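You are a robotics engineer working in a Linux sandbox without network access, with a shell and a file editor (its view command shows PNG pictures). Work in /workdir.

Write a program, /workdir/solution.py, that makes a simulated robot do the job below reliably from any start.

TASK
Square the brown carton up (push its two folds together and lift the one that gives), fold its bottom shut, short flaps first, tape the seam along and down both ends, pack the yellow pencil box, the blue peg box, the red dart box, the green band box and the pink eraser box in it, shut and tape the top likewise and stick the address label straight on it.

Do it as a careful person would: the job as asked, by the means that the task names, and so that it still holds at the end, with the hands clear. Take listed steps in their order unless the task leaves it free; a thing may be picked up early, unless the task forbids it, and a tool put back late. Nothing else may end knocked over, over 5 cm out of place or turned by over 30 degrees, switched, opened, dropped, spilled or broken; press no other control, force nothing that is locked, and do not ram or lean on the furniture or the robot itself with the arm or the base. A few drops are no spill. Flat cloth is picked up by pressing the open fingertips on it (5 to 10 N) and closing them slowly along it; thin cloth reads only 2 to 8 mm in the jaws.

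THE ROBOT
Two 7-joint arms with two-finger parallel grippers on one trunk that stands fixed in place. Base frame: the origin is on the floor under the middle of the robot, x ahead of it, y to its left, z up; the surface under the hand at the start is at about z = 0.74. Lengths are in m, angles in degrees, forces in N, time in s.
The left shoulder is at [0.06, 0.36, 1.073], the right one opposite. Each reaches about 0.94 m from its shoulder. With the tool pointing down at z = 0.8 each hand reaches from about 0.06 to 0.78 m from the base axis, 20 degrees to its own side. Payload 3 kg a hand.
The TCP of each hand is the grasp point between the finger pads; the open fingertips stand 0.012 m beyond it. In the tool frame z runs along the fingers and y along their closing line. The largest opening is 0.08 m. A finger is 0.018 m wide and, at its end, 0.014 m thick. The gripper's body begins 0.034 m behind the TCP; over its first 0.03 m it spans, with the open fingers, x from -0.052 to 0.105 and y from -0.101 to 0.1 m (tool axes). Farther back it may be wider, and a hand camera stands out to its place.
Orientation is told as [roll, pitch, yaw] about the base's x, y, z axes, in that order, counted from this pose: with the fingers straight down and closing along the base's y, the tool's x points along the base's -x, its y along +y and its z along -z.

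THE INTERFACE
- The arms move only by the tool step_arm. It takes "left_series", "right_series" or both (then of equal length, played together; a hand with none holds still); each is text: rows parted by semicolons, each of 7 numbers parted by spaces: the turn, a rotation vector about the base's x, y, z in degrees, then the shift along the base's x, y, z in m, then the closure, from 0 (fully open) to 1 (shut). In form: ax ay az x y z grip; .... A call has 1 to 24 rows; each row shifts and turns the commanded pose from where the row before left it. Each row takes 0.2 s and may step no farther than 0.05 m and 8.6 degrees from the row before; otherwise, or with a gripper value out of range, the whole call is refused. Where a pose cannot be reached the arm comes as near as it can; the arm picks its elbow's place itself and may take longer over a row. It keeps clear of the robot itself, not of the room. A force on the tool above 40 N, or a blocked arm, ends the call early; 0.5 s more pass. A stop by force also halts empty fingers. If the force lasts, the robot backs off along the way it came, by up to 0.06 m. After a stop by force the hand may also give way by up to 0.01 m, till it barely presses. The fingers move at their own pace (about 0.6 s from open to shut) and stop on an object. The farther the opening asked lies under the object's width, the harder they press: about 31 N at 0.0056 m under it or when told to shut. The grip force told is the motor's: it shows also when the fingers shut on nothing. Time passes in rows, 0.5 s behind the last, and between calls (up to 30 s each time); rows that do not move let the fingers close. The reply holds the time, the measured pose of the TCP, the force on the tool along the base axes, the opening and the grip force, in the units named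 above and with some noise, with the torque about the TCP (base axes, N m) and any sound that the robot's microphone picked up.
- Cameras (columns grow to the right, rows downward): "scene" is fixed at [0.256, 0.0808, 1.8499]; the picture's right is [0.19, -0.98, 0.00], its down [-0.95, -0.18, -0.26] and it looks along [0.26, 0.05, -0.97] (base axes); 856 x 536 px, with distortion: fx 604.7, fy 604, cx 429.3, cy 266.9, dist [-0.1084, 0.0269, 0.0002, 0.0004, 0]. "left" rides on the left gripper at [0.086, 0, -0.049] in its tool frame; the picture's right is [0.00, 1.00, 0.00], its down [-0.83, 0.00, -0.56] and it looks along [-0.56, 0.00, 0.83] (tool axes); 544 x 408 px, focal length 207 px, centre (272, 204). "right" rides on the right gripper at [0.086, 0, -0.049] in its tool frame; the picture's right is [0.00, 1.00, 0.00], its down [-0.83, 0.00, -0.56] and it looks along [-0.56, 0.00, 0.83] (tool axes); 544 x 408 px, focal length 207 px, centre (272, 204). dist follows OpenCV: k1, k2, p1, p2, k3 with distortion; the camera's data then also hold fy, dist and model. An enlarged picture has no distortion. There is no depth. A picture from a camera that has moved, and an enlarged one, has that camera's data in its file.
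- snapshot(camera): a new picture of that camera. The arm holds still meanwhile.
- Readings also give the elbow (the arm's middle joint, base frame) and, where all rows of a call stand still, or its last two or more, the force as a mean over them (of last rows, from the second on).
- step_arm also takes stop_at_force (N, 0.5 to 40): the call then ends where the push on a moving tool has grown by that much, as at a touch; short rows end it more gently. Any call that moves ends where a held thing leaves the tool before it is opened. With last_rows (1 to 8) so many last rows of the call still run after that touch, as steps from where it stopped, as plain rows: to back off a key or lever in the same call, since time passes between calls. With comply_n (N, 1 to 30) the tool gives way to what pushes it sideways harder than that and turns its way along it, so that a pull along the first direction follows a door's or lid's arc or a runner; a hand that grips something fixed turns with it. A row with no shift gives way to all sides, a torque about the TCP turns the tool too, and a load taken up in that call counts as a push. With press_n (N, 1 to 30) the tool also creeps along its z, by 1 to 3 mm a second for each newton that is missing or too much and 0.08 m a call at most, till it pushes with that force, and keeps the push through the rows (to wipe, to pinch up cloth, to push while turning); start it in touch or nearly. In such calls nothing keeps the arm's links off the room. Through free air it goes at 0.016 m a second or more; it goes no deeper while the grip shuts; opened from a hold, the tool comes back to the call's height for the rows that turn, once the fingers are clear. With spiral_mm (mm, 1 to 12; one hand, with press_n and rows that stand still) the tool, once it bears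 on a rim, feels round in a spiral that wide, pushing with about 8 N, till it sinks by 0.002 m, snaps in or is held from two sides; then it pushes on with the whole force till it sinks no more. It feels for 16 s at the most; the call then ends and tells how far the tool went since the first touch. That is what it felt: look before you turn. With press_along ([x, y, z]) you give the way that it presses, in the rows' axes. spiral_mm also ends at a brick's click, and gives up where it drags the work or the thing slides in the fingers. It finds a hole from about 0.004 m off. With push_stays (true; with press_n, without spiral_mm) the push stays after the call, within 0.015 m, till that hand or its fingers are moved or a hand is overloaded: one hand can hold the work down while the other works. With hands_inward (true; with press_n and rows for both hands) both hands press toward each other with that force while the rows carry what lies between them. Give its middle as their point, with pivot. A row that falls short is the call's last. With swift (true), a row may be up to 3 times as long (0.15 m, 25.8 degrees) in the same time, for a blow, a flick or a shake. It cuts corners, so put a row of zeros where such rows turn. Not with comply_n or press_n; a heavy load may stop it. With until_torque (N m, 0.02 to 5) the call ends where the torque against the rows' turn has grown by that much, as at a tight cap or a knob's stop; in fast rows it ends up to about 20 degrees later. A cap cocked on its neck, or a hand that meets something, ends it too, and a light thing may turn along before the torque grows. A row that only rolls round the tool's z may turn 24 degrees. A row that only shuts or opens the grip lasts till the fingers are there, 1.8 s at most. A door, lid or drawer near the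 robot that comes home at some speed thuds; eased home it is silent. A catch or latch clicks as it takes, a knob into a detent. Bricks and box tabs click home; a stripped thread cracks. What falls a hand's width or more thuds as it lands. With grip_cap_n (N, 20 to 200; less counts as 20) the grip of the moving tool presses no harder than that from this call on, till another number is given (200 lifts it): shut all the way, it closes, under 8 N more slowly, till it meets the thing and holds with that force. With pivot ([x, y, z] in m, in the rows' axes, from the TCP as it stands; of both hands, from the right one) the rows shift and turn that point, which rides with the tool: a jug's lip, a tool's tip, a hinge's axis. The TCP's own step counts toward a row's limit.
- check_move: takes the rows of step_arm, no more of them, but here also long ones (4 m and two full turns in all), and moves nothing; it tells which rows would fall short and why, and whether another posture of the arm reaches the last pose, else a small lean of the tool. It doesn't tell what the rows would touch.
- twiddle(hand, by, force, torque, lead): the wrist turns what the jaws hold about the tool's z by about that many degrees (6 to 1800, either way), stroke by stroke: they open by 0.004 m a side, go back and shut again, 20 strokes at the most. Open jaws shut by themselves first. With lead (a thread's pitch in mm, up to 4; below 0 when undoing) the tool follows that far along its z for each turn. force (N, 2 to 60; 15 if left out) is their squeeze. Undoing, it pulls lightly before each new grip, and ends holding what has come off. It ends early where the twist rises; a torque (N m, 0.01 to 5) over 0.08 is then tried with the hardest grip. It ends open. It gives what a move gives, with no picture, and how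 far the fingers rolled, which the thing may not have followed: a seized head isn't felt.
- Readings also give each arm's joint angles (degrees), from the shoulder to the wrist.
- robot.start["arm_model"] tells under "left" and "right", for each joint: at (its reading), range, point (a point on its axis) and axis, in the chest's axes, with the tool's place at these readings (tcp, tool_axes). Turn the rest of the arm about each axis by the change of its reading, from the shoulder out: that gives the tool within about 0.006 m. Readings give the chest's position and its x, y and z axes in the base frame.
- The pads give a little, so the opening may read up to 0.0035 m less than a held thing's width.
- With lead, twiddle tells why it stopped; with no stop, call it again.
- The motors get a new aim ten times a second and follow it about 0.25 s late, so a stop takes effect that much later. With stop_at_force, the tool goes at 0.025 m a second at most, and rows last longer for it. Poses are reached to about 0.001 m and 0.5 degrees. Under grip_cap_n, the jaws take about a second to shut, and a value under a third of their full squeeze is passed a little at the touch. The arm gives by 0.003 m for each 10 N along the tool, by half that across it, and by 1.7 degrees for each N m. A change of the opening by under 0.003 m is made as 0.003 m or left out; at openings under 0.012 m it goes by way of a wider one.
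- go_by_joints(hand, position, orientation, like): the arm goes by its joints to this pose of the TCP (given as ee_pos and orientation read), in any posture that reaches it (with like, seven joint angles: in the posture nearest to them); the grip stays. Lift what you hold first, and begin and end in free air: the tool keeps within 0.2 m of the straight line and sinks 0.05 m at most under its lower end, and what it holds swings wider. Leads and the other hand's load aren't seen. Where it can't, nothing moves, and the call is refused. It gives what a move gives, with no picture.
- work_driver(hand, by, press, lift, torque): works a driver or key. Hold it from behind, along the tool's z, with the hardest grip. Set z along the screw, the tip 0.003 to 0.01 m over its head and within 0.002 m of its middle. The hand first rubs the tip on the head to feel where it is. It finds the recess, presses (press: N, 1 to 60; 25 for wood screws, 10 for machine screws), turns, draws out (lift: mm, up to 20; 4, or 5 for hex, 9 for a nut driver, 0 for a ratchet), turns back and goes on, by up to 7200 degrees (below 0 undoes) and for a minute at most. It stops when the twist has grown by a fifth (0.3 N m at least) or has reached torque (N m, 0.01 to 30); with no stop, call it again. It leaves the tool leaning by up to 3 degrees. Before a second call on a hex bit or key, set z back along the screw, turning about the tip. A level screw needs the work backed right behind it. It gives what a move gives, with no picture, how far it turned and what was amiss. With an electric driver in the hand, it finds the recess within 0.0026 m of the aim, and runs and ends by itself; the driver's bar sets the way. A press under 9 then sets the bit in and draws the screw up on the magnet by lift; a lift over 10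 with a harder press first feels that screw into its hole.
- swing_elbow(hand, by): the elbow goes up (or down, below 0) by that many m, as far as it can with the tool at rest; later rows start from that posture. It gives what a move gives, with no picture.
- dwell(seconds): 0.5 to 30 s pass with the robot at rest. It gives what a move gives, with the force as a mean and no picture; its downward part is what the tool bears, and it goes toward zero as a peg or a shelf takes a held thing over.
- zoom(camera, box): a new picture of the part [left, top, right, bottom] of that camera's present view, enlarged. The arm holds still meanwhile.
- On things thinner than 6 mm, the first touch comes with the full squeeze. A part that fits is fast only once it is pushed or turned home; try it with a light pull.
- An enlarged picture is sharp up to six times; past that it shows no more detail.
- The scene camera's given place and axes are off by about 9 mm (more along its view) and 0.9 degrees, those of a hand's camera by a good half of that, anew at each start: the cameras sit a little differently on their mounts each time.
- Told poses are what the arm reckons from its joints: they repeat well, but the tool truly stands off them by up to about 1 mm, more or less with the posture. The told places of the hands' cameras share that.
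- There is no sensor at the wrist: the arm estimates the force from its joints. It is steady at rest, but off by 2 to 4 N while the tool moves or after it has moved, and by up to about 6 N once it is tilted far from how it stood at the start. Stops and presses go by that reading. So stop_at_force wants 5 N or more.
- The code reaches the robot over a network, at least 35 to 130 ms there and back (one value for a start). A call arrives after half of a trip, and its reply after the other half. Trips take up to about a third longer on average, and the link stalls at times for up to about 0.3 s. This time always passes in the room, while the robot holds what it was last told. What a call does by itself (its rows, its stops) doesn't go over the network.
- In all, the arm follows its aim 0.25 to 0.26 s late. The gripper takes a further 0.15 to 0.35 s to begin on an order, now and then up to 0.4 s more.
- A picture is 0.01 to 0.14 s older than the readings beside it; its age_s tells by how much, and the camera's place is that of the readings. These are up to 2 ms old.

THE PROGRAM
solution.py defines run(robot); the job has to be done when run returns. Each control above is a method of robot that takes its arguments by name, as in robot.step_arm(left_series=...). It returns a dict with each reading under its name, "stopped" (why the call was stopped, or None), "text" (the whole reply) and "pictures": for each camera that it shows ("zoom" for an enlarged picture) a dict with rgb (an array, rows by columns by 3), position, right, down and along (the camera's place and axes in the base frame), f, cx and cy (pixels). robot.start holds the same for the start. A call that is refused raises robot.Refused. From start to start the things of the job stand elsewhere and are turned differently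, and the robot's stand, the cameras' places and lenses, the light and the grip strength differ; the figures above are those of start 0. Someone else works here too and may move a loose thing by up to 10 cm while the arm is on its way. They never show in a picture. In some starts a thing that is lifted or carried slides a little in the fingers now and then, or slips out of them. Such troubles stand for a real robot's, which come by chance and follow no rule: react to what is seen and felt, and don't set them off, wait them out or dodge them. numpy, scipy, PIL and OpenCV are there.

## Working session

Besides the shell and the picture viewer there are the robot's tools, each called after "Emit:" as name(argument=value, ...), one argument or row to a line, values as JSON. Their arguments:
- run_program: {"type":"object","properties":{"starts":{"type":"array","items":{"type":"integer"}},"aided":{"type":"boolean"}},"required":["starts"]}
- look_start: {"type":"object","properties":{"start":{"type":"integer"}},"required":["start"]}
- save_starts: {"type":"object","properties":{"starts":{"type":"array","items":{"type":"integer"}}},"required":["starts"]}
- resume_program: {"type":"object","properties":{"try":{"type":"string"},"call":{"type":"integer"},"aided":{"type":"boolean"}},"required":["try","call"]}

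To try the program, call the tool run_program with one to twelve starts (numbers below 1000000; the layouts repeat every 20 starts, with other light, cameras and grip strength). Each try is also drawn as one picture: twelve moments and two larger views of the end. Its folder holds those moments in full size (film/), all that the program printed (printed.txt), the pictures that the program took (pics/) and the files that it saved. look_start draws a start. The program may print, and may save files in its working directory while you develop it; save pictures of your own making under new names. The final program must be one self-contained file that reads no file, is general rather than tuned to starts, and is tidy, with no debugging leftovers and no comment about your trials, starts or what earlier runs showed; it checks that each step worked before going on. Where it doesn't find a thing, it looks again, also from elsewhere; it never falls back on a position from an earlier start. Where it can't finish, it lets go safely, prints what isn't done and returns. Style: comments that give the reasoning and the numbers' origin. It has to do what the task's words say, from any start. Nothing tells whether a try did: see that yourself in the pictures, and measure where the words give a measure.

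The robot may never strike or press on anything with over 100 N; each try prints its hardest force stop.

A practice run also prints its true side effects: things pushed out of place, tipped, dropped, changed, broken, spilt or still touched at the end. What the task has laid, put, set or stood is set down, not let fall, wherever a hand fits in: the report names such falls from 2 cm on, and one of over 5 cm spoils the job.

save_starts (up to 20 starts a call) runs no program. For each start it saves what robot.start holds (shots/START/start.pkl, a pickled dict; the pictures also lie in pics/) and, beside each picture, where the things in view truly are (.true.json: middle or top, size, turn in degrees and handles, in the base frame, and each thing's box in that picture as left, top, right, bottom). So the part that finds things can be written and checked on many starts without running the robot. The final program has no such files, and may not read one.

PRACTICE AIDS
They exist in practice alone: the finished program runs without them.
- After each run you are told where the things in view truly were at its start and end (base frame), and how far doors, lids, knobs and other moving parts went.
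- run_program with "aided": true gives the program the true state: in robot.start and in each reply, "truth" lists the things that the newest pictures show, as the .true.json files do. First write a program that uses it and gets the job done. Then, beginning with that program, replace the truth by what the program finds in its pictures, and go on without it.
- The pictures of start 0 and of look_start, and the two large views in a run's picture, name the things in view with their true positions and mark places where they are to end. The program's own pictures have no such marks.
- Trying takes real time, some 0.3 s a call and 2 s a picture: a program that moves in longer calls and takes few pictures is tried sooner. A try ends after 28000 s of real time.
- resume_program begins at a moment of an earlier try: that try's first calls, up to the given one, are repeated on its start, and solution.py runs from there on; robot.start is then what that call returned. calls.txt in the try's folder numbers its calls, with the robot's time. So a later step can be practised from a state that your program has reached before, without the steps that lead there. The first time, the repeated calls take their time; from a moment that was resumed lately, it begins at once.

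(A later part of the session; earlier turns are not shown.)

```bash
cd /workdir; cat dev/things.py; cat dev/stub.py; cat dev/mk.sh; cat dev/devlib.py
```

```text
# ---------------------------------------------------------------- the things of the job
# Sizes are those of this carton, these boxes, this gun and this label, in m.

LONG, SHORT, CARD, FLAP = 0.2, 0.14, 0.0035, 0.07  # walls from crease to crease, thickness, flaps
SHORT_CREASE, LONG_CREASE = 0.042, 0.0455  # the flaps' creases, from the middle of the walls
RIM = LONG_CREASE + FLAP  # from there to the edge of an unfolded flap
LID = LONG_CREASE + CARD  # and to the face of a shut end
BOXES = {  # length, width, height; and the place in the carton, along the seam toward the robot
    "yellow pencil box": ((0.094, 0.046, 0.020), -0.045),
    "blue peg box": ((0.080, 0.044, 0.032), 0.003),
    "red dart box": ((0.090, 0.034, 0.022), 0.048),
    "green band box": ((0.054, 0.046, 0.034), -0.043),
    "pink eraser box": ((0.050, 0.040, 0.026), 0.045),
}
LABEL_LENGTH, LABEL_WIDTH = 0.114, 0.076
FEEDER_WIDTH, FEEDER_TOP, FEEDER_SETBACK = 0.12, TABLE + 0.075, 0.026  # its middle lies behind the label's
# The gun is told from its roller: along the handle toward the head, across it toward the roll.
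GUN_GRIP = (-0.18, 0.034)
GUN_MIDDLE = TABLE + 0.028  # height of the handle's middle where it lies on its side
GUN_BALLS = [(0, 0, 0.03), (-0.04, 0.02, 0.03), (-0.104, 0.059, 0.058), (-0.23, 0.034, 0.02), (-0.275, 0.034, 0.02)]
GUN_PITCH = 8  # the wrist leans toward the head, which keeps its joints off their ends while taping


class Carton:
    """The opened carton: lying on a short wall with the end in work toward the robot, or standing with it up.

    u points to that end, s along the long walls (toward the robot, or down), n across them to the
    right, and m along the short walls, skew degrees off n. flaps[end, side] holds the folds: end 0
    is the one in work, and the sides are those toward s, -s, n and -n.
    """

    def __init__(self, x, y, yaw, skew, lying, flaps):
        self.x, self.y, self.yaw, self.skew, self.lying = x, y, yaw, skew, lying
        self.flaps = np.array(flaps, float)
        self.depth = LID - CARD / 2 if self.flaps[1].min() > 80 else RIM  # to the other end
        if lying:
            self.u = -heading(yaw)
            self.m = np.cross(Z, self.u)
            self.s = self.m * sin(skew) - Z * cos(skew)
            self.n = np.cross(self.u, self.s)
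            self.centre = vec(x, y, TABLE + CARD + LONG / 2 * cos(skew))
        else:
            self.u, self.s = Z, -heading(yaw)
            self.n = np.cross(Z, self.s)
            self.m = self.n * cos(skew) + self.s * sin(skew)
            self.centre = vec(x, y, TABLE + self.depth)
        self.axes = np.c_[self.s, self.n, self.u]
        self.top = self.centre + self.u * LID

    def but(self, **changes):
        return Carton(**{**{k: getattr(self, k) for k in ("x", "y", "yaw", "skew", "lying", "flaps")}, **changes})

    def folded(self, sides, degrees):
        flaps = self.flaps.copy()
        flaps[0, sides] = degrees
        return self.but(flaps=flaps)

    def wall(self, side):
        """Middle of a wall's inner face, the way along it, its inward normal, its length and its flaps' crease."""
        k = 1 - 2 * (side % 2)
        if side < 2:
            return self.centre + k * self.s * LONG / 2, self.m, -k * np.cross(self.m, self.u), SHORT, SHORT_CREASE
        return self.centre + k * self.m * SHORT / 2, self.s, -k * self.n, LONG, LONG_CREASE

    def corners(self):
        reach = LID if self.flaps[0].min() > 80 else RIM
        box = grid((-LONG / 2 - CARD, LONG / 2 + CARD), (-SHORT / 2 - CARD, SHORT / 2 + CARD), (-self.depth, reach))
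        return self.centre + box @ np.array([self.s, self.m, self.u])


# ---- truth-based eyes (development only)
import pickle
WALLS=[([0.42, 0.548], 0.69), ([0.511, 0.321], 0.548), ([0.821, 0.501], 0.698), ([0.618, 0.349], 0.645), ([0.47, 0.457], 0.65), ([0.495, 0.38], 0.545), ([0.559, 0.437], 0.555), ([0.485, 0.352], 0.605), ([0.41, 0.441], 0.547), ([0.563, 0.292], 0.55), ([0.606, 0.3], 0.592), ([0.645, 0.355], 0.548), ([0.53, 0.258], 0.54), ([0.638, 0.315], 0.548), ([0.45, 0.35], 0.55), ([0.495, 0.463], 0.592), ([0.582, 0.435], 0.586), ([0.476, 0.444], 0.54), ([0.343, 0.403], 0.52), ([0.64, 0.357], 0.64)]
class View: pass
def take(job,arm,point=None,size=None):
    P,R=arm.measured
    if point is None: r=job.robot.snapshot(camera=arm.name); pic=r['pictures'][arm.name]
    else:
        C=R@np.c_[Y,vec(-.827,0,-.562),vec(-.562,0,.827)]; d=(point-P-R@vec(.086,0,-.049))@C
        u,v=272+206.9*d[0]/d[2],204+206.9*d[1]/d[2]; a=min(272,206.9*size/2/np.linalg.norm(d)*np.linalg.norm(d)/d[2]); b=a*.75
        u=min(max(u,a),544-a); v=min(max(v,b),408-b)
        r=job.robot.zoom(camera=arm.name,box=[int(max(0,u-a)),int(max(0,v-b)),int(min(544,u+a)),int(min(408,v+b))]); pic=r['pictures']['zoom']
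    return r,pic
class TrueEyes:
    def __init__(s,job):
        s.job=job; s.n=0; s.known={t['name'].replace('brown carton ',''):t for t in job.robot.start.get('truth',[])}; s.log=[]
    def look(s,arm,point=None,size=None):
        r,pic=take(s.job,arm,point,size); v=View(); v.T={t['name'].replace('brown carton ',''):t for t in r.get('truth',[])}; s.known.update(v.T)
        s.n+=1; v.rec=dict(pic=pic,arm=arm.name,pose=arm.measured,truth=v.T,step=getattr(s.job,'now',''),joints={a.name:a.joints for a in s.job.arms},widths={a.name:a.width for a in s.job.arms},poses={a.name:a.measured for a in s.job.arms}); v.n=s.n; s.save(v); return v
    def save(s,v,**k): v.rec.update(k); pickle.dump(v.rec,open(f'view{v.n:03d}.pkl','wb'))
    def calibrate(s,views): pass
    def bounds(s,views):
        K=s.known; t=K['grey stock tray']; c=np.array(t['centre']); P=c+grid((-.5,.5),(-.5,.5),(0,))*vec(*t['size'])@rot(Z,t['yaw']).T
        l=K.get('carton leaflet',dict(centre=[s._flat(K)[0][0]+.3],yaw=-90)); foot=l['centre'][0]-.0965-abs(.2*sin(l['yaw']+90))*.5
        w=min(WALLS,key=lambda a:np.linalg.norm(np.array(a[0])-K['yellow pencil box']['centre'][:2]))[1]; print('  wall',w,'leaflet',foot); return w,foot
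    def first_sight(s,views):
        K=s.known; o={k:np.array(K[k]['centre']) for k in list(BOXES)+['address label']}; o['tape gun']=s._gun(K)[0]; o['carton']=s._flat(K)[0]; a=heading(wrap(K['address label']['yaw']+90,180)); return o,(o['address label']+a*FEEDER_SETBACK,a)
    def free_lane(s,seen,middle):
        t=s.known['grey stock tray']; P=np.array(t['centre'])+grid((-.5,.5),(-.5,.5),(0,))*vec(*t['size'])@rot(Z,t['yaw']).T
        lo=seen['tape gun'][1]+.095+.17; hi=P[:,1].min()-.17; return max((lo+hi)/2+.005,min(hi-.035,.05))
    def _flat(s,T):
        if 'brown carton' in T: t=T['brown carton']; e=-heading(t['yaw']); c=np.array(t['centre'])-e*.07
        elif 'back wall' in T: t=T['back wall']; e=unit(np.cross(Z,t['axis'])*vec(1,1,0)); e=e*np.sign(e[1]); c=np.array(t['centre'])+e*.07
        else: return None
        c[2]=.748; return c,e
    def flat(s,v): o=s._flat(v.T); s.save(v,kind='flat',answer=o); return o
    def _gun(s,T):
        if 'red tape gun' not in T: return None
        t=T['red tape gun']; u=heading(t['yaw']); w=np.cross(Z,u); p=np.array(t['centre'])+u*(.138+GUN_GRIP[0])+w*(-.052+GUN_GRIP[1]); p[2]=GUN_MIDDLE; return p,u
    def gun(s,v): o=s._gun(v.T); s.save(v,kind='gun',answer=o); return o or (s.job.seen['tape gun'],s._gun(s.known)[1])
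    def box(s,v,name):
        t=v.T.get(name); o=t and (np.array(t['centre']),heading(t['yaw']),t['size']); s.save(v,kind=name,answer=o); return o
    def label(s,v):
        t=v.T.get('address label'); o=t and (np.array(t['centre']),heading(wrap(t['yaw']+90,180))); s.save(v,kind='label',answer=o); print('   label',t and [t[k] for k in('centre','yaw','tilt','foot_top_z')]); return o
    def carton(s,v,guess):
        o=true_carton(v.T,guess); s.save(v,kind='carton',guess=vars(guess),answer=o and vars(o))
        if o: print(f'   carton ({o.x:.3f},{o.y:.3f}) d({(o.x-guess.x)*1e3:.0f},{(o.y-guess.y)*1e3:.0f}) yaw {o.yaw:.1f} skew {o.skew:.1f}',f3(o.flaps[0],0),f3(o.flaps[1],0) if np.abs(wrap(o.flaps[1],90)).max()>3 else '',f'res {o.res*1e3:.1f}' if o.res>.001 else '')
        return o
def true_carton(T,guess):
    obs=[]
    for k,t in T.items():
        lng=k=='brown carton' or k.startswith(('front','back'))
        if k=='brown carton' or k.endswith(' wall'): obs.append((lng,0,np.array(t['centre']),t))
        elif k.endswith(' flap'): obs.append((lng,1,np.array(t['pivot']),t))
    if len(obs)<2: return None
    def pts(c,lng,flap):
        o=[]
        for side in((2,3) if lng else (0,1)):
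            m,w,inn,_,cr=c.wall(side); m=m-inn*CARD/2
            o+=[(m+c.u*cr,0,side),(m-c.u*cr,1,side)] if flap else [(m,0,side)]
        return o
    def near(c,o): return min(pts(c,o[0],o[1]),key=lambda q:np.linalg.norm(q[0]-o[2]))
    def mk(x): return guess.but(x=x[0],y=x[1],yaw=x[2],skew=x[3])
    x0=vec(guess.x,guess.y,guess.yaw,guess.skew)
    def f(x):
        c=mk(x); r=[near(c,o)[0]-o[2] for o in obs]
        for o in obs:
            if o[1]: a=np.array(o[3]['axis']); w=c.s if o[0] else c.m; r.append((a*np.sign(a@w)-w)*.05)
        return np.r_[np.ravel(r),(x-x0)*vec(.001,.001,1e-5,1e-5)]
    x=min((least_squares(f,x0+d,x_scale=vec(.01,.01,5,5)) for d in grid((0,-.06,.06),(0,-.06,.06),(0,))@np.eye(3,4)),key=lambda r:r.cost) if np.abs(f(x0)).max()>.02 else least_squares(f,x0,x_scale=vec(.01,.01,5,5))
    c=mk(x.x); fl=c.flaps.copy()
    for o in obs:
        if o[1]: q=near(c,o); fl[q[1],q[2]]=o[3]['now']
    c=c.but(flaps=fl); c.res=float(np.sqrt(np.mean([np.sum((near(c,o)[0]-o[2])**2) for o in obs])))
    if c.res>.008: print('   carton does not fit',c.res,{k:(t.get('centre'),t.get('now')) for k,t in T.items() if 'wall' in k or k=='brown carton'}); return None
    return c
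#!/bin/bash
# development build: stdin may override things (FIRST, def setup(job) -> index of first step, LAST)
cd /workdir; { cat dev/core.py dev/motion.py dev/things.py dev/devlib.py dev/stub.py dev/job.py; echo; echo 'Eyes=TrueEyes; FIRST=110; LAST=99
def setup(j): return 0'; cat -; cat <<'F'
def run(robot):
    j=Job(robot); k=setup(j)
    for i,(name,step) in enumerate(j.steps()):
        if i<k or i>LAST: continue
        j.now=name; print('##',i,name,f"t={robot.dwell(seconds=.5)['time']:.0f}")
        try: step()
        except Failed as e: print('ABORT',e); j.show(); j.q(); j.look(A(.48,0,.85),.9); return
F
} > solution.py


# ---- development aids (left out of the final file)
np.set_printoptions(precision=4, suppress=True, linewidth=200)
A=vec; T0=TABLE
import builtins
LOG=[]
def print(*a,**k):
    if not LOG: LOG.append(open('log.txt','w') if not globals().get('DRY') else None)
    if LOG[0]: builtins.print(*a,**k,file=LOG[0]); LOG[0].flush()
    if not LOG[0] or str(a[0]).startswith(('ABORT','Not done','!!')): builtins.print(*a,**k)
def f3(v,n=1): return '('+','.join(f'{x:.{n}f}' for x in v)+')'
def _audit(s,lines):
    for arm,line in lines.items():
        path=arm.follow(arm.joints,[arm.pose]+line); r=s.room(arm,path,False).min(1)
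        if len(lines)>1: r=r[:4]
        if r.min()<.0 and getattr(s,'warned',0)<6: s.warned=getattr(s,'warned',0)+1; print('  !audit',arm.name,'lim/wall/free/own/other',f3(r,2),f3(line[-1][0],3),f3(path[-1],0))
Mover.audit=_audit
def _pn(s,arm,o,c,poses,against):
    if len(c)==0: print('  !plan',arm.name,'no IK',f3(poses[0][0],3))
    elif c.max()<.4:
        k=c.argmax(); P=arm.follow(o[k],poses); r=s.room(arm,P,False,against); print('  !plan',arm.name,sys._getframe(2).f_code.co_name,f3(r.min(1),2),f3(r.argmin(1)/max(1,len(P)-1),1),f3(o[k],0),'->',f3(P[r.min(0).argmin()],0))
import sys
Mover.plan_note=_pn
Mover.way_note=lambda s,arm,q: np.abs(q-arm.joints).max()>4 and print('  !way',arm.name,f3(q,0),f3(arm.joints,0))
def _show(s,tag='',*arms):
    print(f'[{tag}]'+''.join(f" |{a.name[0].upper()} {f3(a.measured[0]*1000,0)} e{f3((a.measured[0]-a.pose[0])*1000)} F{f3(a.force)} w{a.width*1000:.1f}" for a in arms or s.arms),*s.sounds); s.sounds.clear()
Mover.show=_show
def _look(s,p,w=0.5,c='scene'):
    if c=='scene':
        if not hasattr(s,'cam'): s.cam=s.robot.start.get('pictures',{}).get('scene') or s.robot.snapshot(camera='scene')['pictures']['scene']
        k=s.cam
    else:
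        P,R=getattr(s,c).measured; k=dict(position=P+R@A(.086,0,-.049),right=R@Y,down=R@A(-.827,0,-.562),along=R@A(-.562,0,.827),f=206.9,cx=272,cy=204)
    d=np.asarray(p)-k['position']; z=d@k['along']; u=k['cx']+k['f']*(d@k['right'])/z; v=k['cy']+k['f']*(d@k['down'])/z; a=k['f']*w/2/z
    W,H=(856,536) if c=='scene' else (544,408); a=min(a,W/2); b=a*H/W
    u=min(max(u,a),W-a); v=min(max(v,b),H-b)
    r=s.robot.zoom(camera=c,box=[int(max(0,u-a)),int(max(0,v-b)),int(min(W,u+a)),int(min(H,v+b))])
    s.truth={t['name'].replace('brown carton ',''):t for t in r.get('truth',[])}
    T=s.truth; print('   ',{k.replace(' flap','').replace('bottom','b').replace('top','t'):v['now'] for k,v in T.items() if 'now' in v and(abs(v['now'])>2.5 and abs(v['now']-90)>1.5)}, [T['brown carton'][k] for k in('centre','yaw','tilt')] if 'brown carton' in T else '')
    return r['pictures']['zoom']
Mover.look=_look
Mover.q=lambda s: print('   q',f3(s.left.joints,0),f3(s.right.joints,0))
def rectpose(b,z):
    T=b.truth
    if 'brown carton' in T: b.front=T['brown carton']
    f=np.array(b.front['centre']); s=heading(b.front['yaw']); s=-s if s[0]>0 else s; n=np.cross(Z,s); c=f+n*.07175; c[2]=z
    return c,s,n
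def handR(side,n,tau,pitch=0): return rot(n,pitch)@tool_axes(-side*n*sin(tau)-Z*cos(tau),-side*n*cos(tau)+Z*sin(tau))
TIP=A(.009,0,.012)
def know8(j,c):
    j.wall,j.leaflet,j.work_x=.547,.6915,.478; j.feeder=(A(.548,-.485,.815),X)
    j.seen={'tape gun':A(.462,-.342,.768),'address label':A(.522,-.485,.815)}; j.keep(c)
def gun_test(j,c):
    know8(j,c); j.left.pose=(j.left.pose[0]-Z*.0037,j.left.pose[1])
    j.right.load=np.array([(*rot(Y, -GUN_PITCH) @ vec(GUN_GRIP[0] - a, b - GUN_GRIP[1], 0), r) for a, b, r in GUN_BALLS])
    top,s,n=c.top,c.s,c.n; right=j.right
    def gun(slope, along, up):
        ahead = -s * cos(slope) - Z * sin(slope)
        grip = top + s * along + Z * up + ahead * GUN_GRIP[0] + np.cross(n, ahead) * GUN_GRIP[1] - n * 0.001
        return grip, tool_axes(-n, -ahead) @ rot(Y, GUN_PITCH)
    def go(*st,step=.008):
        j.line(right,gun(*st),step=step,turn=5); r=j.read(j.robot.dwell(seconds=.5))
        print(st,'e',f3(c.axes.T@(right.measured[0]-right.pose[0])*1e3),'rot',f3(c.axes.T@turn_between(right.pose[1],right.measured[1]),1),'F',f3(c.axes.T@right.force,0),'M',f3(c.axes.T@A(*r['right_moment']),2),*j.sounds); j.sounds.clear()
    return gun,go
```

```bash
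cd /workdir; sed -n 1,330p dev/job.py
```

```text
# ---------------------------------------------------------------- the job

CAMERA_PLACE = vec(0.086, 0, -0.049)
TIP = vec(0, 0, 0.012)  # the fingertips, in tool axes,
TIP_EDGE = vec(0.009, 0, 0.012)  # and their edge on the camera's side
OPEN, SHUT = 0.0, 1.0
WORK_Y = 0.05  # here both arms reach all round the carton, between the tray and the gun


def closure(opening):
    return float(np.clip(1 - opening / 0.08, 0, 1))


def leaning(outward, degrees, camera):
    """Tool axes of a hand that points down, its wrist leaning toward outward."""
    return tool_axes(-outward * sin(degrees) - Z * cos(degrees), camera)


def lowest_tip(R):
    """From the TCP to the lowest corner of the shut fingertips."""
    corners = grid((-0.009, 0.009), (-0.014, 0.014), (0.012,)) @ R.T
    return corners[corners[:, 2].argmin()]


def raised(pose, by):
    return (pose[0] + by * Z if np.isscalar(by) else pose[0] + by, *pose[1:])


def flap_edge(carton, side, along, degrees, radius=FLAP):
    """Point on the outer face of a flap that is folded in by degrees, radius from its crease.

    At the flap's edge it lies up to 0.002 m deep in the card: a fingertip that presses so on
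    the edge leads the flap by friction, and keeps the light carton from sliding away.
    """
    middle, way, inward, _, crease = carton.wall(side)
    if radius == FLAP:
        radius -= min(0.002, 0.0012 * cos(degrees) / max(sin(degrees), 0.01))
    return (middle + way * along + Z * crease + radius * (inward * sin(degrees) + Z * cos(degrees))
            + CARD * (Z * sin(degrees) - inward * cos(degrees)))


def tumble(before, after, clearance, steps):
    """Rigid moves (a function of a pose each) that turn the carton over, just clear of the table."""
    (c0, axes0, corners), (c1, axes1) = before, after
    moves = []
    for f in np.linspace(0, 1, steps):
        Q = Rotation.from_rotvec(turn_between(axes0, axes1) * f, degrees=True).as_matrix()
        c = c0 + (c1 - c0) * f
        c[2] = TABLE - ((corners - c0) @ Q.T)[:, 2].min() + clearance * min(1, 4 * f, 4 * (1 - f) + 0.1)
        moves.append(lambda pose, c=c, Q=Q: (c + Q @ (pose[0] - c0), Q @ pose[1], *pose[2:]))
    return moves


class Job(Mover):
    """The steps of the job. Each looks where its things are now, acts, and checks the outcome."""

    def __init__(self, robot):
        super().__init__(robot)
        self.carton = self.work_x = self.gun_rest = self.feeder = None
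        self.seen = {}  # where each thing was last seen

    # -------- looking

    def park(self, arm):
        """Out of the other hand's way, high over its own side of the table."""
        spot = vec(0.45, -0.42 if arm is self.right else 0.32, 1.08)
        if np.linalg.norm(arm.pose[0] - spot) > 0.02:
            self.reach(arm, (spot, tool_axes(-Z, -X + 0.5 * arm.sign * Y)))

    def view(self, arm, point, side, slant, distance, size):
        """A picture of what lies round point, from that distance, slant degrees off the vertical toward side."""
        # The fingers hide what lies over 55 degrees off the tool's axis; 25 is the middle of the rest.
        R = leaning(side, slant - 25, side)
        self.reach(arm, (point + distance * (side * sin(slant) + Z * cos(slant)) - R @ CAMERA_PLACE, R))
        return self.eyes.look(arm, point, size)

    def search(self, arm, name, find, size, distance, facing=0):
        """Find a thing where it was last seen, else from higher up and from other sides."""
        spot = self.seen[name]
        for more, turn in ((0, 0), (0.1, 0), (0.1, -60 * arm.sign), (0.1, 60 * arm.sign), (0.2, 0)):
            side = -heading(facing + turn)
            try:
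                found = find(self.view(arm, spot, side, 20, distance + more, size + 4 * more))
                if found is not None and (more or np.linalg.norm((found[0] - spot)[:2]) > size / 5):
                    found = find(self.view(arm, found[0], side, 20, distance, size))
            except NoWay:
                continue
            if found is not None:
                self.seen[name] = found[0]
                return found
        raise Failed(f"the {name} is not to be seen")

    def keep(self, carton):
        self.carton = carton
        corners = carton.corners()
        self.blocks["carton"] = (corners.min(0), corners.max(0))
        return carton

    def see_carton(self, arm, side=None, slant=25):
        """Measure the carton, which is expected to be as self.carton says."""
        expected = self.keep(self.carton)
        top = vec(expected.x, expected.y, expected.corners()[:, 2].max() - 0.04)
        if side is None:
            side = arm.sign * expected.n
        for turn, more in ((0, 0), (35 * arm.sign, 0.04), (-35 * arm.sign, 0.08)):
            try:
                found = self.eyes.carton(self.view(arm, top, rot(Z, turn) @ side, slant, 0.25 + more, 0.44 + 2 * more),
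                                         expected)
            except NoWay:
                continue
            if found is not None:
                return self.keep(found)
        raise Failed("the carton is not to be seen as it should stand")

    def survey(self):
        """Three pictures with each hand, well turned against each other: they tell how its camera sits."""
        views = []
        for arm in (self.right, self.left):
            out = -arm.sign * Y
            for spot, lean, by, camera in ((vec(0.40, 0, 1.10) + out * 0.12, X, 12, -X),
                                           (vec(0.50, 0, 1.02) + out * 0.14, out, 12, out - 0.5 * X),
                                           (vec(0.46, 0, 1.04) + out * 0.10, out, 10, -out - 0.5 * X)):
                self.reach(arm, (spot, leaning(lean, by, camera)))
                views.append(self.eyes.look(arm))
            if arm is self.right:
                self.park(arm)
        self.eyes.calibrate(views)
        self.wall, self.leaflet = self.eyes.bounds(views)
        self.seen, self.feeder = self.eyes.first_sight(views)

    # -------- squaring

    def align_flat(self):
        """Slide the flat carton square before the robot, with room for a finger at each fold."""
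        arm, goal = self.left, None
        for _ in range(4):
            middle, across = self.search(arm, "carton", self.eyes.flat, 0.55, 0.3)
            if goal is None:
                self.work_x = float(np.clip(middle[0], 0.47, 0.52))
                goal = vec(self.work_x, self.eyes.free_lane(self.seen, middle), middle[2])
            turn = wrap(90 - np.degrees(np.arctan2(across[1], across[0])), 180)
            if abs(turn) < 4 and np.linalg.norm(goal - middle) < 0.012:
                return middle, rot(Z, -turn) @ Y
            # Two fingertips 0.003 m deep (10 N) hold it better than the table does.
            press = Z * (TABLE + 0.012 + TIP[2] - 0.003 - middle[2])
            start, end = (middle + press, rot(Z, -turn) @ DOWN, OPEN), (goal + press, DOWN, OPEN)
            self.reach(arm, [raised(start, 0.08), start, end])
            self.line(arm, raised(start, 0.012))
            self.line(arm, start, step=0.006)
            self.show("drag", arm)  # DEV
            self.line(arm, end, step=0.015, turn=5)
            self.show("dragged", arm)  # DEV
            self.shift(arm, Z * 0.08)
            self.seen["carton"] = goal
        raise Failed("the flat carton does not slide into place")

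    def square(self):
        """Push the folds together, lift the left one, and press the tube on past square.

        The creases spring back by about 55 degrees, so it is taken to their end, 135 degrees.
        """
        middle, e = self.align_flat()
        joint = vec(*(middle - e * (LONG - SHORT) / 2)[:2], TABLE)  # the crease that stays on the table

        def folds(opened, rise, push, lift=0.002):
            out = CARD * max(sin(rise), sin(opened - rise)) - push
            # The push opens the tube only if it bears close to the seam between the layers.
            left = joint + e * (LONG * cos(rise) + out) + Z * (LONG * sin(rise) + 0.0041 + lift)
            right = joint - e * (SHORT * cos(opened - rise) + out) + Z * (SHORT * sin(opened - rise) - 0.0028 + lift)
            Rl, Rr = leaning(e, max(10, opened / 2 - 15), -e), leaning(-e, max(0, opened / 2 - 15), e)
            return {self.left: (left - Rl @ TIP_EDGE, Rl, 0.3), self.right: (right - Rr @ TIP_EDGE, Rr, 0.3)}

        def through(*states, step=0.015):
            self.rows({arm: [state[arm] for state in states] for arm in self.arms}, step=step)

        diamond = [folds(a, a / 2, 0) for a in np.linspace(32, 143, 26)[1:]]
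        for arm in self.arms:
            self.reach(arm, [state[arm] for state in [folds(2, 0, -0.008, 0.08), folds(2, 0, 0, 0)] + diamond[::6]])
        through(folds(2, 0, -0.008, 0.012), step=0.04)
        through(folds(2, 0, -0.008, 0), step=0.006)
        through(folds(2, 0, 0.01, 0), step=0.006)  # the arms give: about 24 N
        self.show("push")  # DEV
        through(folds(10, 8, 0.01, 0), step=0.01)
        through(folds(16, 14, 0.002, 0), folds(24, 16, 0.001), folds(32, 18, 0), step=0.01)
        self.show("32")  # DEV
        through(*diamond)
        self.show("143")  # DEV
        # As the right hand gives way the tube opens out and leans over onto its short wall.
        self.shift(self.right, -e * 0.075, step=0.004)
        self.shift(self.left, e * 0.05, step=0.01)
        self.rows({arm: raised(arm.pose, Z * 0.08 - arm.sign * e * 0.07) for arm in self.arms})
        yaw = np.degrees(np.arctan2(-e[0], e[1]))
        self.keep(Carton(*(joint - e * 0.0235)[:2], yaw, 14, True, np.zeros((2, 4))))
        self.park(self.right)
        if abs(self.see_carton(self.left, -X, 50).skew) > 35:
            raise Failed("the carton has sprung back")

    def stand_up(self, x):
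        """Pinch the right long flap of the lying carton and stand it up with that end on top."""
        arm, carton = self.left, self.carton
        s, n, u = carton.axes.T
        # The fingers slant down by 35 degrees, so that the wrist can make the whole quarter turn.
        R = tool_axes(s * sin(35) - u * cos(35), -s * cos(35) - u * sin(35))
        pinch = (carton.wall(2)[0] + n * CARD / 2 + u * (RIM - 0.008) - s * 0.045, R)
        goal = carton.but(x=x, y=WORK_Y, yaw=carton.skew / 2 - 3, lying=False)
        way = [move(pinch) for move in
               tumble((carton.centre, carton.axes, carton.corners()), (goal.centre, goal.axes), 0.008, 16)]
        self.reach(arm, [raised(pinch, u * 0.06 + Z * 0.06), raised(pinch, u * 0.04)] + way[::3])
        self.line(arm, [(*raised(pinch, u * 0.04), closure(0.036)), pinch], step=0.02)
        self.jaws(arm, 0)
        self.show("pinch", arm)  # DEV
        if arm.width < 0.001:
            raise Failed("the fingers missed the flap")
        self.line(arm, way[1:], step=0.03)
        self.show("stood", arm)  # DEV
        self.jaws(arm, 0.03)
        self.shift(arm, Z * 0.06)
        self.keep(goal)
        self.see_carton(arm)

    # -------- folding

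    def fold_short_flaps(self):
        """Lead each short flap in by its edge, to 115 degrees: it springs back to about 55."""
        arm = self.left
        for side in (1, 0):
            for _ in range(3):
                carton = self.carton
                start = carton.flaps[0, side]
                if start > 45:
                    break
                inward, R = carton.wall(side)[2], tool_axes(-Z, -carton.n)

                def at(a):
                    if a <= 90:
                        return flap_edge(carton, side, -0.015, a) - inward * 0.004 - R @ TIP, R, SHUT
                    # Past level the tip's rear edge bears on the flap's face.
                    return flap_edge(carton, side, -0.015, a, FLAP - 0.018) + inward * 0.014 - R @ TIP, R, SHUT

                self.reach(arm, [raised(at(start), 0.04), at(start), at(115)])
                self.line(arm, raised(at(start), 0.012))
                self.line(arm, [at(start)] + [at(a) for a in (8, 16, 28, 40, 52, 65, 78, 90, 100, 108, 115)
                                              if a > start + 4], step=0.012)
                self.show("short", arm)  # DEV
                # Back along the arc: lifted straight, the tip would drag the carton.
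                self.line(arm, [at(a) for a in (100, 90, 75, 60, 45)] + [raised(at(45), 0.045)], step=0.02)
                self.keep(carton.folded(side, 55))
                self.see_carton(arm)
            else:
                raise Failed("a short flap does not stay folded")

    def fold_right_flap(self):
        """The long flaps jam on short ones that stand up, so the left hand holds those down meanwhile."""
        left, right, carton = self.left, self.right, self.carton
        n = carton.n
        hold = (carton.centre - n * 0.033 + Z * (SHORT_CREASE + 0.0135), leaning(-n, 5, -n), closure(0.07))
        R = leaning(n, 38, n)

        def at(a):
            if a <= 90 - 38:
                return flap_edge(carton, 2, -0.07, a) - R @ TIP, R, SHUT
            return flap_edge(carton, 2, -0.07, a, FLAP - 0.009 - 0.0012 * cos(a) / sin(a)) - R @ TIP_EDGE, R, SHUT

        self.reach(left, [raised(hold, 0.08), hold, raised(hold, 0.1), raised(hold, Z * 0.12 - n * 0.08)])
        self.line(left, raised(hold, 0.05))
        self.line(left, hold, step=0.01)
        self.show("held", left)  # DEV
        self.jaws(right, 0)
        self.reach(right, [raised(at(0), Z * 0.04 + n * 0.03), at(0), at(36)])
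        self.line(right, raised(at(0), 0.012))
        self.line(right, [at(a) for a in (0, 8, 16, 26, 36)], step=0.01)
        self.show("36")  # DEV
        self.line(left, [raised(hold, 0.1), raised(hold, Z * 0.12 - n * 0.08)])
        self.line(right, [at(a) for a in (48, 60, 75, 90)], step=0.012)
        self.show("90", right)  # DEV
        self.wait(2)  # the crease sets a little while it is held
        self.line(right, [at(a) for a in (75, 60, 48, 38)] + [raised(at(38), Z * 0.04 + n * 0.02)], step=0.02)
        self.shift(right, n * 0.15 + Z * 0.08)
        self.keep(carton.folded(2, 45).folded([0, 1], 85))

    def fold_left_flap(self):
        arm, carton = self.left, self.carton
        R = leaning(carton.s, 12, carton.s)

        def at(a):
            return flap_edge(carton, 3, 0.08, a) - carton.n * 0.004 - R @ TIP_EDGE, R, SHUT

        self.reach(arm, [raised(at(0), 0.05), at(0), at(90)])
        self.line(arm, raised(at(0), 0.012))
        self.line(arm, [at(a) for a in (0, 8, 16, 28, 40, 52, 65, 78, 90)], step=0.012)
        self.show("90", arm)  # DEV
        self.wait(2)
        self.line(arm, [at(a) for a in (75, 60, 48, 38)] + [raised(at(38), 0.02)], step=0.02)
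        self.shift(arm, Z * 0.05)
        self.keep(carton.folded(3, 45))

    def fold_shut(self):
        """Short flaps, long flaps, and the left hand stays on them at the near end."""
        arm = self.left
        self.fold_short_flaps()
        for side, fold in ((2, self.fold_right_flap), (3, self.fold_left_flap)):
            fold()
            if self.see_carton(arm).flaps[0, side] < 30:
                raise Failed("a long flap does not stay folded")
        carton = self.carton
        R = leaning(carton.s, 12, carton.s)
        hold = carton.top + carton.s * 0.08 - R @ TIP_EDGE
        # A fingertip on each flap's edge; the jaws shut as the edges come together.
        self.reach(arm, [(hold + Z * 0.1, R), (hold, R), (hold + Z * 0.06 - carton.n * 0.08, R)])
        self.line(arm, [(hold + Z * 0.1, R, 0.58), (hold + Z * 0.06, R)])
        self.line(arm, (hold + Z * 0.045, R), step=0.008)
        self.line(arm, [(hold + Z * z, R, grip) for z, grip in
                        ((0.04, 0.7), (0.035, 0.8), (0.028, 0.9), (0.02, SHUT), (-0.005, SHUT))], step=0.004)
        self.show("shut", arm)  # DEV
        self.keep(carton.folded([0, 1, 2, 3], 90))

    # -------- taping

    def off_feeder(self, pose):
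        """How far the hand's body keeps from the label feeder, seen from above."""
        middle, ahead = self.feeder
        body = pose[0] + grid((-0.022, 0.022), np.linspace(-0.102, 0.102, 21), (-0.034,)) @ pose[1].T - middle
        outside = np.abs(body @ np.c_[ahead, np.cross(Z, ahead)]) - FEEDER_WIDTH / 2
        return outside.max(1).min()

    def take_gun(self):
        arm = self.right
```

```bash
cd /workdir; sed -n 330,620p dev/job.py
```

```text
        arm = self.right
        for _ in range(4):
            self.line(arm, (*arm.pose, closure(0.056)))
            grip, ahead = self.search(arm, "tape gun", self.eyes.gun, 0.45, 0.27)
            pose, aside = (grip, tool_axes(-Z, -ahead) @ rot(Y, GUN_PITCH)), np.cross(Z, ahead)
            self.reach(arm, [raised(pose, 0.08), pose, raised(pose, 0.25)])
            shift = next((d for d in np.arange(0, 0.04, 0.005) if self.off_feeder(raised(pose, aside * d)) > 0.006), 0.04)
            if shift:
                # The hand's body would land on the label feeder: draw the gun aside by the top of its handle.
                print("   gun shift", shift)  # DEV
                self.line(arm, raised(pose, 0.02), step=0.02)
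                self.jaws(arm, 0)
                self.shift(arm, aside * shift, step=0.01)
                self.jaws(arm, 0.056)
                self.shift(arm, Z * 0.06)
                self.seen["tape gun"] = grip + aside * shift
                continue
            self.line(arm, pose, step=0.02)
            self.jaws(arm, 0)
            self.show("gun", arm)  # DEV
            if 0.015 < arm.width < 0.025:  # the handle is 0.021 m thick
                self.gun_rest = pose
                arm.load = np.array([(*rot(Y, -GUN_PITCH) @ vec(GUN_GRIP[0] - a, b - GUN_GRIP[1], 0), r)
                                     for a, b, r in GUN_BALLS])
                self.shift(arm, Z * 0.25)
                return
            self.jaws(arm, 0.056)
            self.shift(arm, Z * 0.1)
        raise Failed("the fingers do not get hold of the tape gun")

    def return_gun(self):
        arm, pose = self.right, self.gun_rest
        self.reach(arm, [raised(pose, 0.15), pose])
        self.line(arm, raised(pose, 0.015))
        self.line(arm, raised(pose, -0.01), stop_at_force=6, step=0.01)
        self.jaws(arm, 0.056)
        arm.load, self.gun_rest = arm.load[:0], None
        self.shift(arm, Z * 0.15)

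    def tape(self):
        """Roll one strip up the far end, along the seam and down the near end, and cut it there."""
        left, right = self.left, self.right
        carton = self.see_carton(right, unit(self.carton.n - 0.6 * self.carton.s), 45)
        top, s, n = carton.top, carton.s, carton.n
        self.take_gun()

        longer = 0.0  # than the model, from the fingers to the roller

        def gun(slope, along, up):
            """The roller's axis along and up from the top's middle; slope 90 is upright, 0 level, handle to the robot."""
            ahead = -s * cos(slope) - Z * sin(slope)
            grip = top + s * along + Z * up + ahead * (GUN_GRIP[0] - longer) + np.cross(n, ahead) * GUN_GRIP[1]
            return grip - n * 0.001, tool_axes(-n, -ahead) @ rot(Y, GUN_PITCH)

        def roll(*states, step=0.008):
            """Tell whether tape was heard to come off the roll, as it does every 0.025 m."""
            self.sounds.clear()
            self.line(right, [gun(*state) for state in states], step=step, turn=5)
            self.wait()
            heard = list(self.sounds); self.show(tuple(np.round(states[-1], 4).tolist()), right); print('      M', f3([right.moment @ n], 2), end=''); self.sounds = heard  # DEV
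            return "rip" in self.sounds

        # The legs end just above half the wall's height, where those of the two strips would meet.
        leg = -0.039
        self.reach(right, [gun(96, -0.126, 0.1), gun(96, -0.126, leg), gun(100, -0.1035, 0.013), gun(100, 0, 0.013)])
        for wanted in (4.2, 5.5):
            roll((96, -0.126, leg), step=0.03)
            free_force, free_moment, along = right.force, right.moment, -0.109
            # The tape takes hold from about 3 N on. Over the gun's length the moment tells that more
            # surely than the force does; gun, wrist and carton give by 0.002 m for each newton.
            for _ in range(4):
                roll((96, along, leg), step=0.004)
                push = (right.moment - free_moment) @ n / -GUN_GRIP[0]
                if push > wanted:
                    break
                along += min(0.004, 0.002 * (wanted + 0.5 - push))
            if roll((96, along, -0.004)):
                break
            roll((96, -0.126, -0.004))
        else:
            raise Failed("the tape does not take hold on the far end")
        roll((96, along, 0.007), (100, -0.1035, 0.013), (100, -0.088, 0.013))
        for _ in range(4):  # upright, the gun gives by only 0.0003 m for each newton
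            push = (right.force - free_force) @ Z
            if 4 < push < 12:
                break
            longer += np.clip(0.0003 * (push - 8), -0.002, 0.003)
            roll((100, -0.088, 0.013))
        if not roll((100, 0, 0.013)):
            raise Failed("the gun lays no tape on the seam")
        # Half a strip keeps the flaps down, so the left hand can change to the taped half.
        R = tool_axes(0.31 * s + 0.42 * n - 0.85 * Z, -s - n)
        hold = (top - s * 0.07 - n * 0.025 - Z * 0.005 - lowest_tip(R), R)
        ahead = right.follow(right.joints, [right.pose, gun(55, 0.06, 0.012), gun(22, 0.112, leg), gun(50, 0.116, leg)])
        self.line(left, [raised(left.pose, Z * 0.03 + s * 0.02), raised(left.pose, Z * 0.06 + s * 0.02 - n * 0.08)])
        self.reach(left, [raised(hold, Z * 0.06 - n * 0.13), raised(hold, 0.035), hold], ahead[6::3])
        roll((72, 0.03, 0.013), (55, 0.06, 0.012))
        self.line(left, raised(hold, 0.035))
        self.line(left, hold, step=0.01)
        roll((40, 0.08, 0.012), (25, 0.1, 0.013))
        roll((22, 0.111, 0.01), (22, 0.115, 0.003), (22, 0.115, -0.006), (22, 0.112, -0.015))
        end = leg + 0.003  # the gun sags a little when it is held level
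        roll((22, 0.112, end))
        # Tipped forward by 46 degrees or more, the gun meets the wall with its blade first.
        roll((22, 0.118, end), (48, 0.117, end))
        for slope, along in ((48, 0.115), (50, 0.114), (52, 0.113), (54, 0.112), (56, 0.111)):
            if "snap" in self.sounds:
                break
            roll((slope, along, end))
        roll((50, 0.14, end), (60, 0.14, 0.07), step=0.02)
        self.line(left, [raised(hold, 0.04), raised(hold, Z * 0.07 - n * 0.14)])
        self.line(right, raised(gun(80, 0.1, 0.1), n * 0.1))
        self.return_gun()
        self.check_tape()

    def check_tape(self):
        arm = self.left
        carton = self.see_carton(arm)
        for k in (1, -1):
            self.view(arm, carton.top + carton.s * k * 0.09, unit(k * carton.s - (0.5 if k > 0 else 1.2) * carton.n), 45, 0.2, 0.25)
        self.look(carton.centre, .45)  # DEV
        if carton.flaps[0, 2:].min() < 80:
            raise Failed("the tape does not hold the flaps down")

    # -------- turning over and packing

    def turn_over(self):
        """Both hands lay the carton on its far end; then it is stood up by a flap of its open end."""
        carton = self.carton
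        s, n = carton.s, carton.n
        goal = Carton(self.work_x + 0.04, WORK_Y - 0.01, 0, 0, True, carton.flaps[::-1])
        moves = tumble((carton.centre, carton.axes, carton.corners()),
                       (goal.centre, goal.axes * vec(-1, 1, -1)), 0.02, 13)

        def grasp(arm, push):
            # Fingertips hold on a wall only when they point at it nearly level.
            R = rot(n, 25) @ tool_axes(-arm.sign * n * cos(8) - Z * sin(8), Z)
            side = carton.centre + s * 0.035 + Z * 0.005 + arm.sign * n * (SHORT / 2 + CARD - push)
            return side - R @ TIP_EDGE, R, 0.3

        for arm in self.arms:
            self.reach(arm, [raised(grasp(arm, -0.04), 0.1)] + [move(grasp(arm, 0)) for move in moves[::4]]
                       + [raised(moves[-1](grasp(arm, -0.04)), 0.1)])
        self.rows({arm: grasp(arm, -0.025) for arm in self.arms})
        self.rows({arm: grasp(arm, 0.007) for arm in self.arms}, step=0.008)
        self.show("press")  # DEV
        self.rows({arm: [move(grasp(arm, 0.007)) for move in moves[1:]] for arm in self.arms}, step=0.02)
        self.show("turned")  # DEV
        self.rows({arm: moves[-1](grasp(arm, -0.025)) for arm in self.arms}, step=0.01)
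        self.rows({arm: raised(moves[-1](grasp(arm, -0.04)), 0.1) for arm in self.arms})
        self.keep(goal)
        self.park(self.right)
        self.see_carton(self.left, -X, 50)
        self.stand_up(float(np.clip(self.leaflet - 0.22, 0.44, self.work_x)))

    def box_grasp(self, middle, along, size):
        """The plainest grasp that keeps the hand off the wall: (pose, width across, twist, shift, lean).

        Beside the wall the hand must be twisted against the box, or take it near its end; at full
        stretch it must lean.
        """
        grip = vec(*middle[:2], middle[2] + max(size[2] / 2 - 0.006, 0.016 - size[2] / 2))
        options = []
        for quarter in range(4):
            way, width = rot(Z, 90 * quarter) @ along, size[1 - quarter % 2]
            for twist, shift, lean in grid((0, 12, -12, 24, -24, 36, -36), (0, 0.02, -0.02), (0, 20)):
                if width / cos(twist) + 0.018 * abs(sin(twist) / cos(twist)) < 0.068 and abs(shift) < size[0] / 3.5:
                    camera = rot(Z, twist) @ way
                    pose = (grip + way * shift, leaning(-camera if camera[0] > 0 else camera, lean, camera))
                    cost = abs(twist) / 30 + abs(shift) * 15 + lean / 40 + 0.3 * (quarter % 2) + 0.1 * camera @ (X - Y)
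                    options.append((cost, pose, width, twist, shift, lean))
        for _, pose, *rest in sorted(options, key=lambda option: option[0]):
            hand = pose[0] + LINK_BALLS[-1][:, :3] @ pose[1].T
            if (hand[:, 1] + LINK_BALLS[-1][:, 3]).max() < self.wall - 0.006 and \
                    self.choose(self.left, [raised(pose, 0.08), pose, raised(pose, 0.2)])[1].max(initial=0) > 0.2:
                return pose, *rest
        raise Failed("the box lies where the hand cannot take it")

    def pack(self, name):
        """The hand is wider than the carton, so each box is let go as deep in it as the fingers go."""
        arm, place = self.left, BOXES[name][1]
        for _ in range(4):
            self.line(arm, (*arm.pose, OPEN))
            middle, along, size = self.search(arm, name, lambda view: self.eyes.box(view, name), 0.25, 0.22, 70)
            pose, width, twist, shift, lean = self.box_grasp(middle, along, size)
            print("  ", twist, shift, lean)  # DEV
            self.reach(arm, [raised(pose, 0.08), pose, raised(pose, 0.2)])
            self.line(arm, (*raised(pose, 0.04), closure(width + 0.026 + abs(twist) / 2000)))
            self.line(arm, pose, step=0.02)
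            self.jaws(arm, 0)
            self.show(name, arm)  # DEV
            if arm.width < width - 0.006:
                self.jaws(arm, 0.08)
                self.shift(arm, Z * 0.1)
                continue
            carton = self.carton
            turn = np.degrees(np.arctan2(*(carton.axes.T @ vec(*pose[1][:2, 0], 0))[:2])) + 180
            drop = (carton.centre + carton.s * place - carton.n * shift + Z * (0.086 + 0.0012 * lean), rot(Z, turn) @ pose[1])
            self.shift(arm, Z * 0.2)
            arm.load = np.array([(x - shift, 0, 0.01, 0.028) for x in (-0.03, 0, 0.03)])
            self.reach(arm, [raised(drop, 0.09), drop])
            self.line(arm, drop, step=0.03)
            self.jaws(arm, arm.width + 0.008)
            self.show("let go", arm)  # DEV
            arm.load = arm.load[:0]
            self.shift(arm, Z * 0.08)
            self.see_carton(arm)
            return
        raise Failed(f"the {name} does not get into the carton")

    # -------- the label

    def label(self):
        left, right = self.left, self.right
        carton = self.see_carton(left)
        self.park(left)
        self.line(right, (*right.pose, closure(0.04)))
        middle, ahead = self.search(right, "address label", self.eyes.label, 0.25, 0.22)

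        # The fingers slant down by 40 degrees or more, else the hand would meet the table. Close to the
        # shoulder they must slant more, and come from the side.
        for pitch, side in ((40, 15), (46, 25), (52, 35)):
            def pinching(way):
                return tool_axes(way * cos(pitch) - Z * sin(pitch), np.cross(Z, way)) @ rot(Y, side)

            R = pinching(ahead)
            pinch = (middle - ahead * (LABEL_LENGTH / 2 - 0.014) + Z * 0.001 - R @ TIP, R)
            peeled = raised(pinch, Z * 0.14 + ahead * 0.028)
            way = [raised(pinch, -R @ Z * 0.04), pinch, peeled]
            if self.choose(right, way)[1].max(initial=0) > 0.45:
                break
        print("  ", pitch, side)  # DEV
        self.reach(right, way)
        self.line(right, pinch, step=0.012)
        self.jaws(right, 0)
        self.show("label", right)  # DEV
        self.line(right, peeled, step=0.01)
        self.eyes.look(right, right.pose[0] + R @ Z * .05, .2)  # DEV
        top, s, n = carton.top, carton.s, carton.n
        R = pinching(-s)
        place = top + n * 0.026
        far = place - s * LABEL_LENGTH / 2
        arc = [(far + 0.098 * (s * cos(a) + Z * sin(a)) - R @ TIP, R) for a in (50, 42, 34, 26, 18, 12, 8.5)]
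        away = [raised(arc[-1], Z * 0.005 + s * 0.024), raised(arc[-1], Z * 0.03 + s * 0.04 + n * 0.04),
                raised(arc[-1], Z * 0.12 + n * 0.16)]
        right.load = np.array([(0, 0, z, 0.04) for z in (0.04, 0.08)])
        self.reach(right, [raised(arc[0], 0.05)] + arc + away)
        right.load = right.load[:0]
        self.line(right, arc, step=0.012)
        Q = leaning(-s, 28, -s - n)

        def dab(along, across, up):
            return place + s * along + n * across + Z * up - lowest_tip(Q), Q, SHUT

        self.jaws(left, 0)
        self.reach(left, [dab(-0.048, -0.02, 0.06), dab(-0.048, -0.02, 0)])
        self.line(left, dab(-0.048, -0.02, 0.01))
        self.line(left, dab(-0.048, -0.02, -0.003), step=0.005)
        self.show("pinned")  # DEV
        self.line(right, (*raised(right.pose, 0.005), closure(0.012)))
        self.wait()
        self.line(right, away[0], step=0.003)
        self.line(right, away[1:])
        self.line(left, dab(-0.048, -0.02, 0.012), step=0.01)
        for along in (-0.015, 0.015, 0.044):
            self.line(left, [dab(along, 0, 0.016), dab(along, 0, -0.003), dab(along, 0, -0.003), dab(along, 0, 0.014)], step=0.008)
        self.shift(left, Z * 0.08)
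        self.see_carton(left)
        self.eyes.label(self.eyes.look(left, place, 0.25))

    def steps(self):
        return [("look round", self.survey),
                ("square the carton", self.square),
                ("stand it bottom up", lambda: self.stand_up(self.work_x)),
                ("fold the bottom shut", self.fold_shut),
                ("tape the bottom", self.tape),
                ("turn the carton over", self.turn_over),
                *[("pack the " + name, lambda name=name: self.pack(name)) for name in BOXES],
                ("fold the top shut", self.fold_shut),
                ("tape the top", self.tape),
                ("stick the label on", self.label),
                ("take the hands clear", lambda: [self.park(arm) for arm in self.arms])]
```

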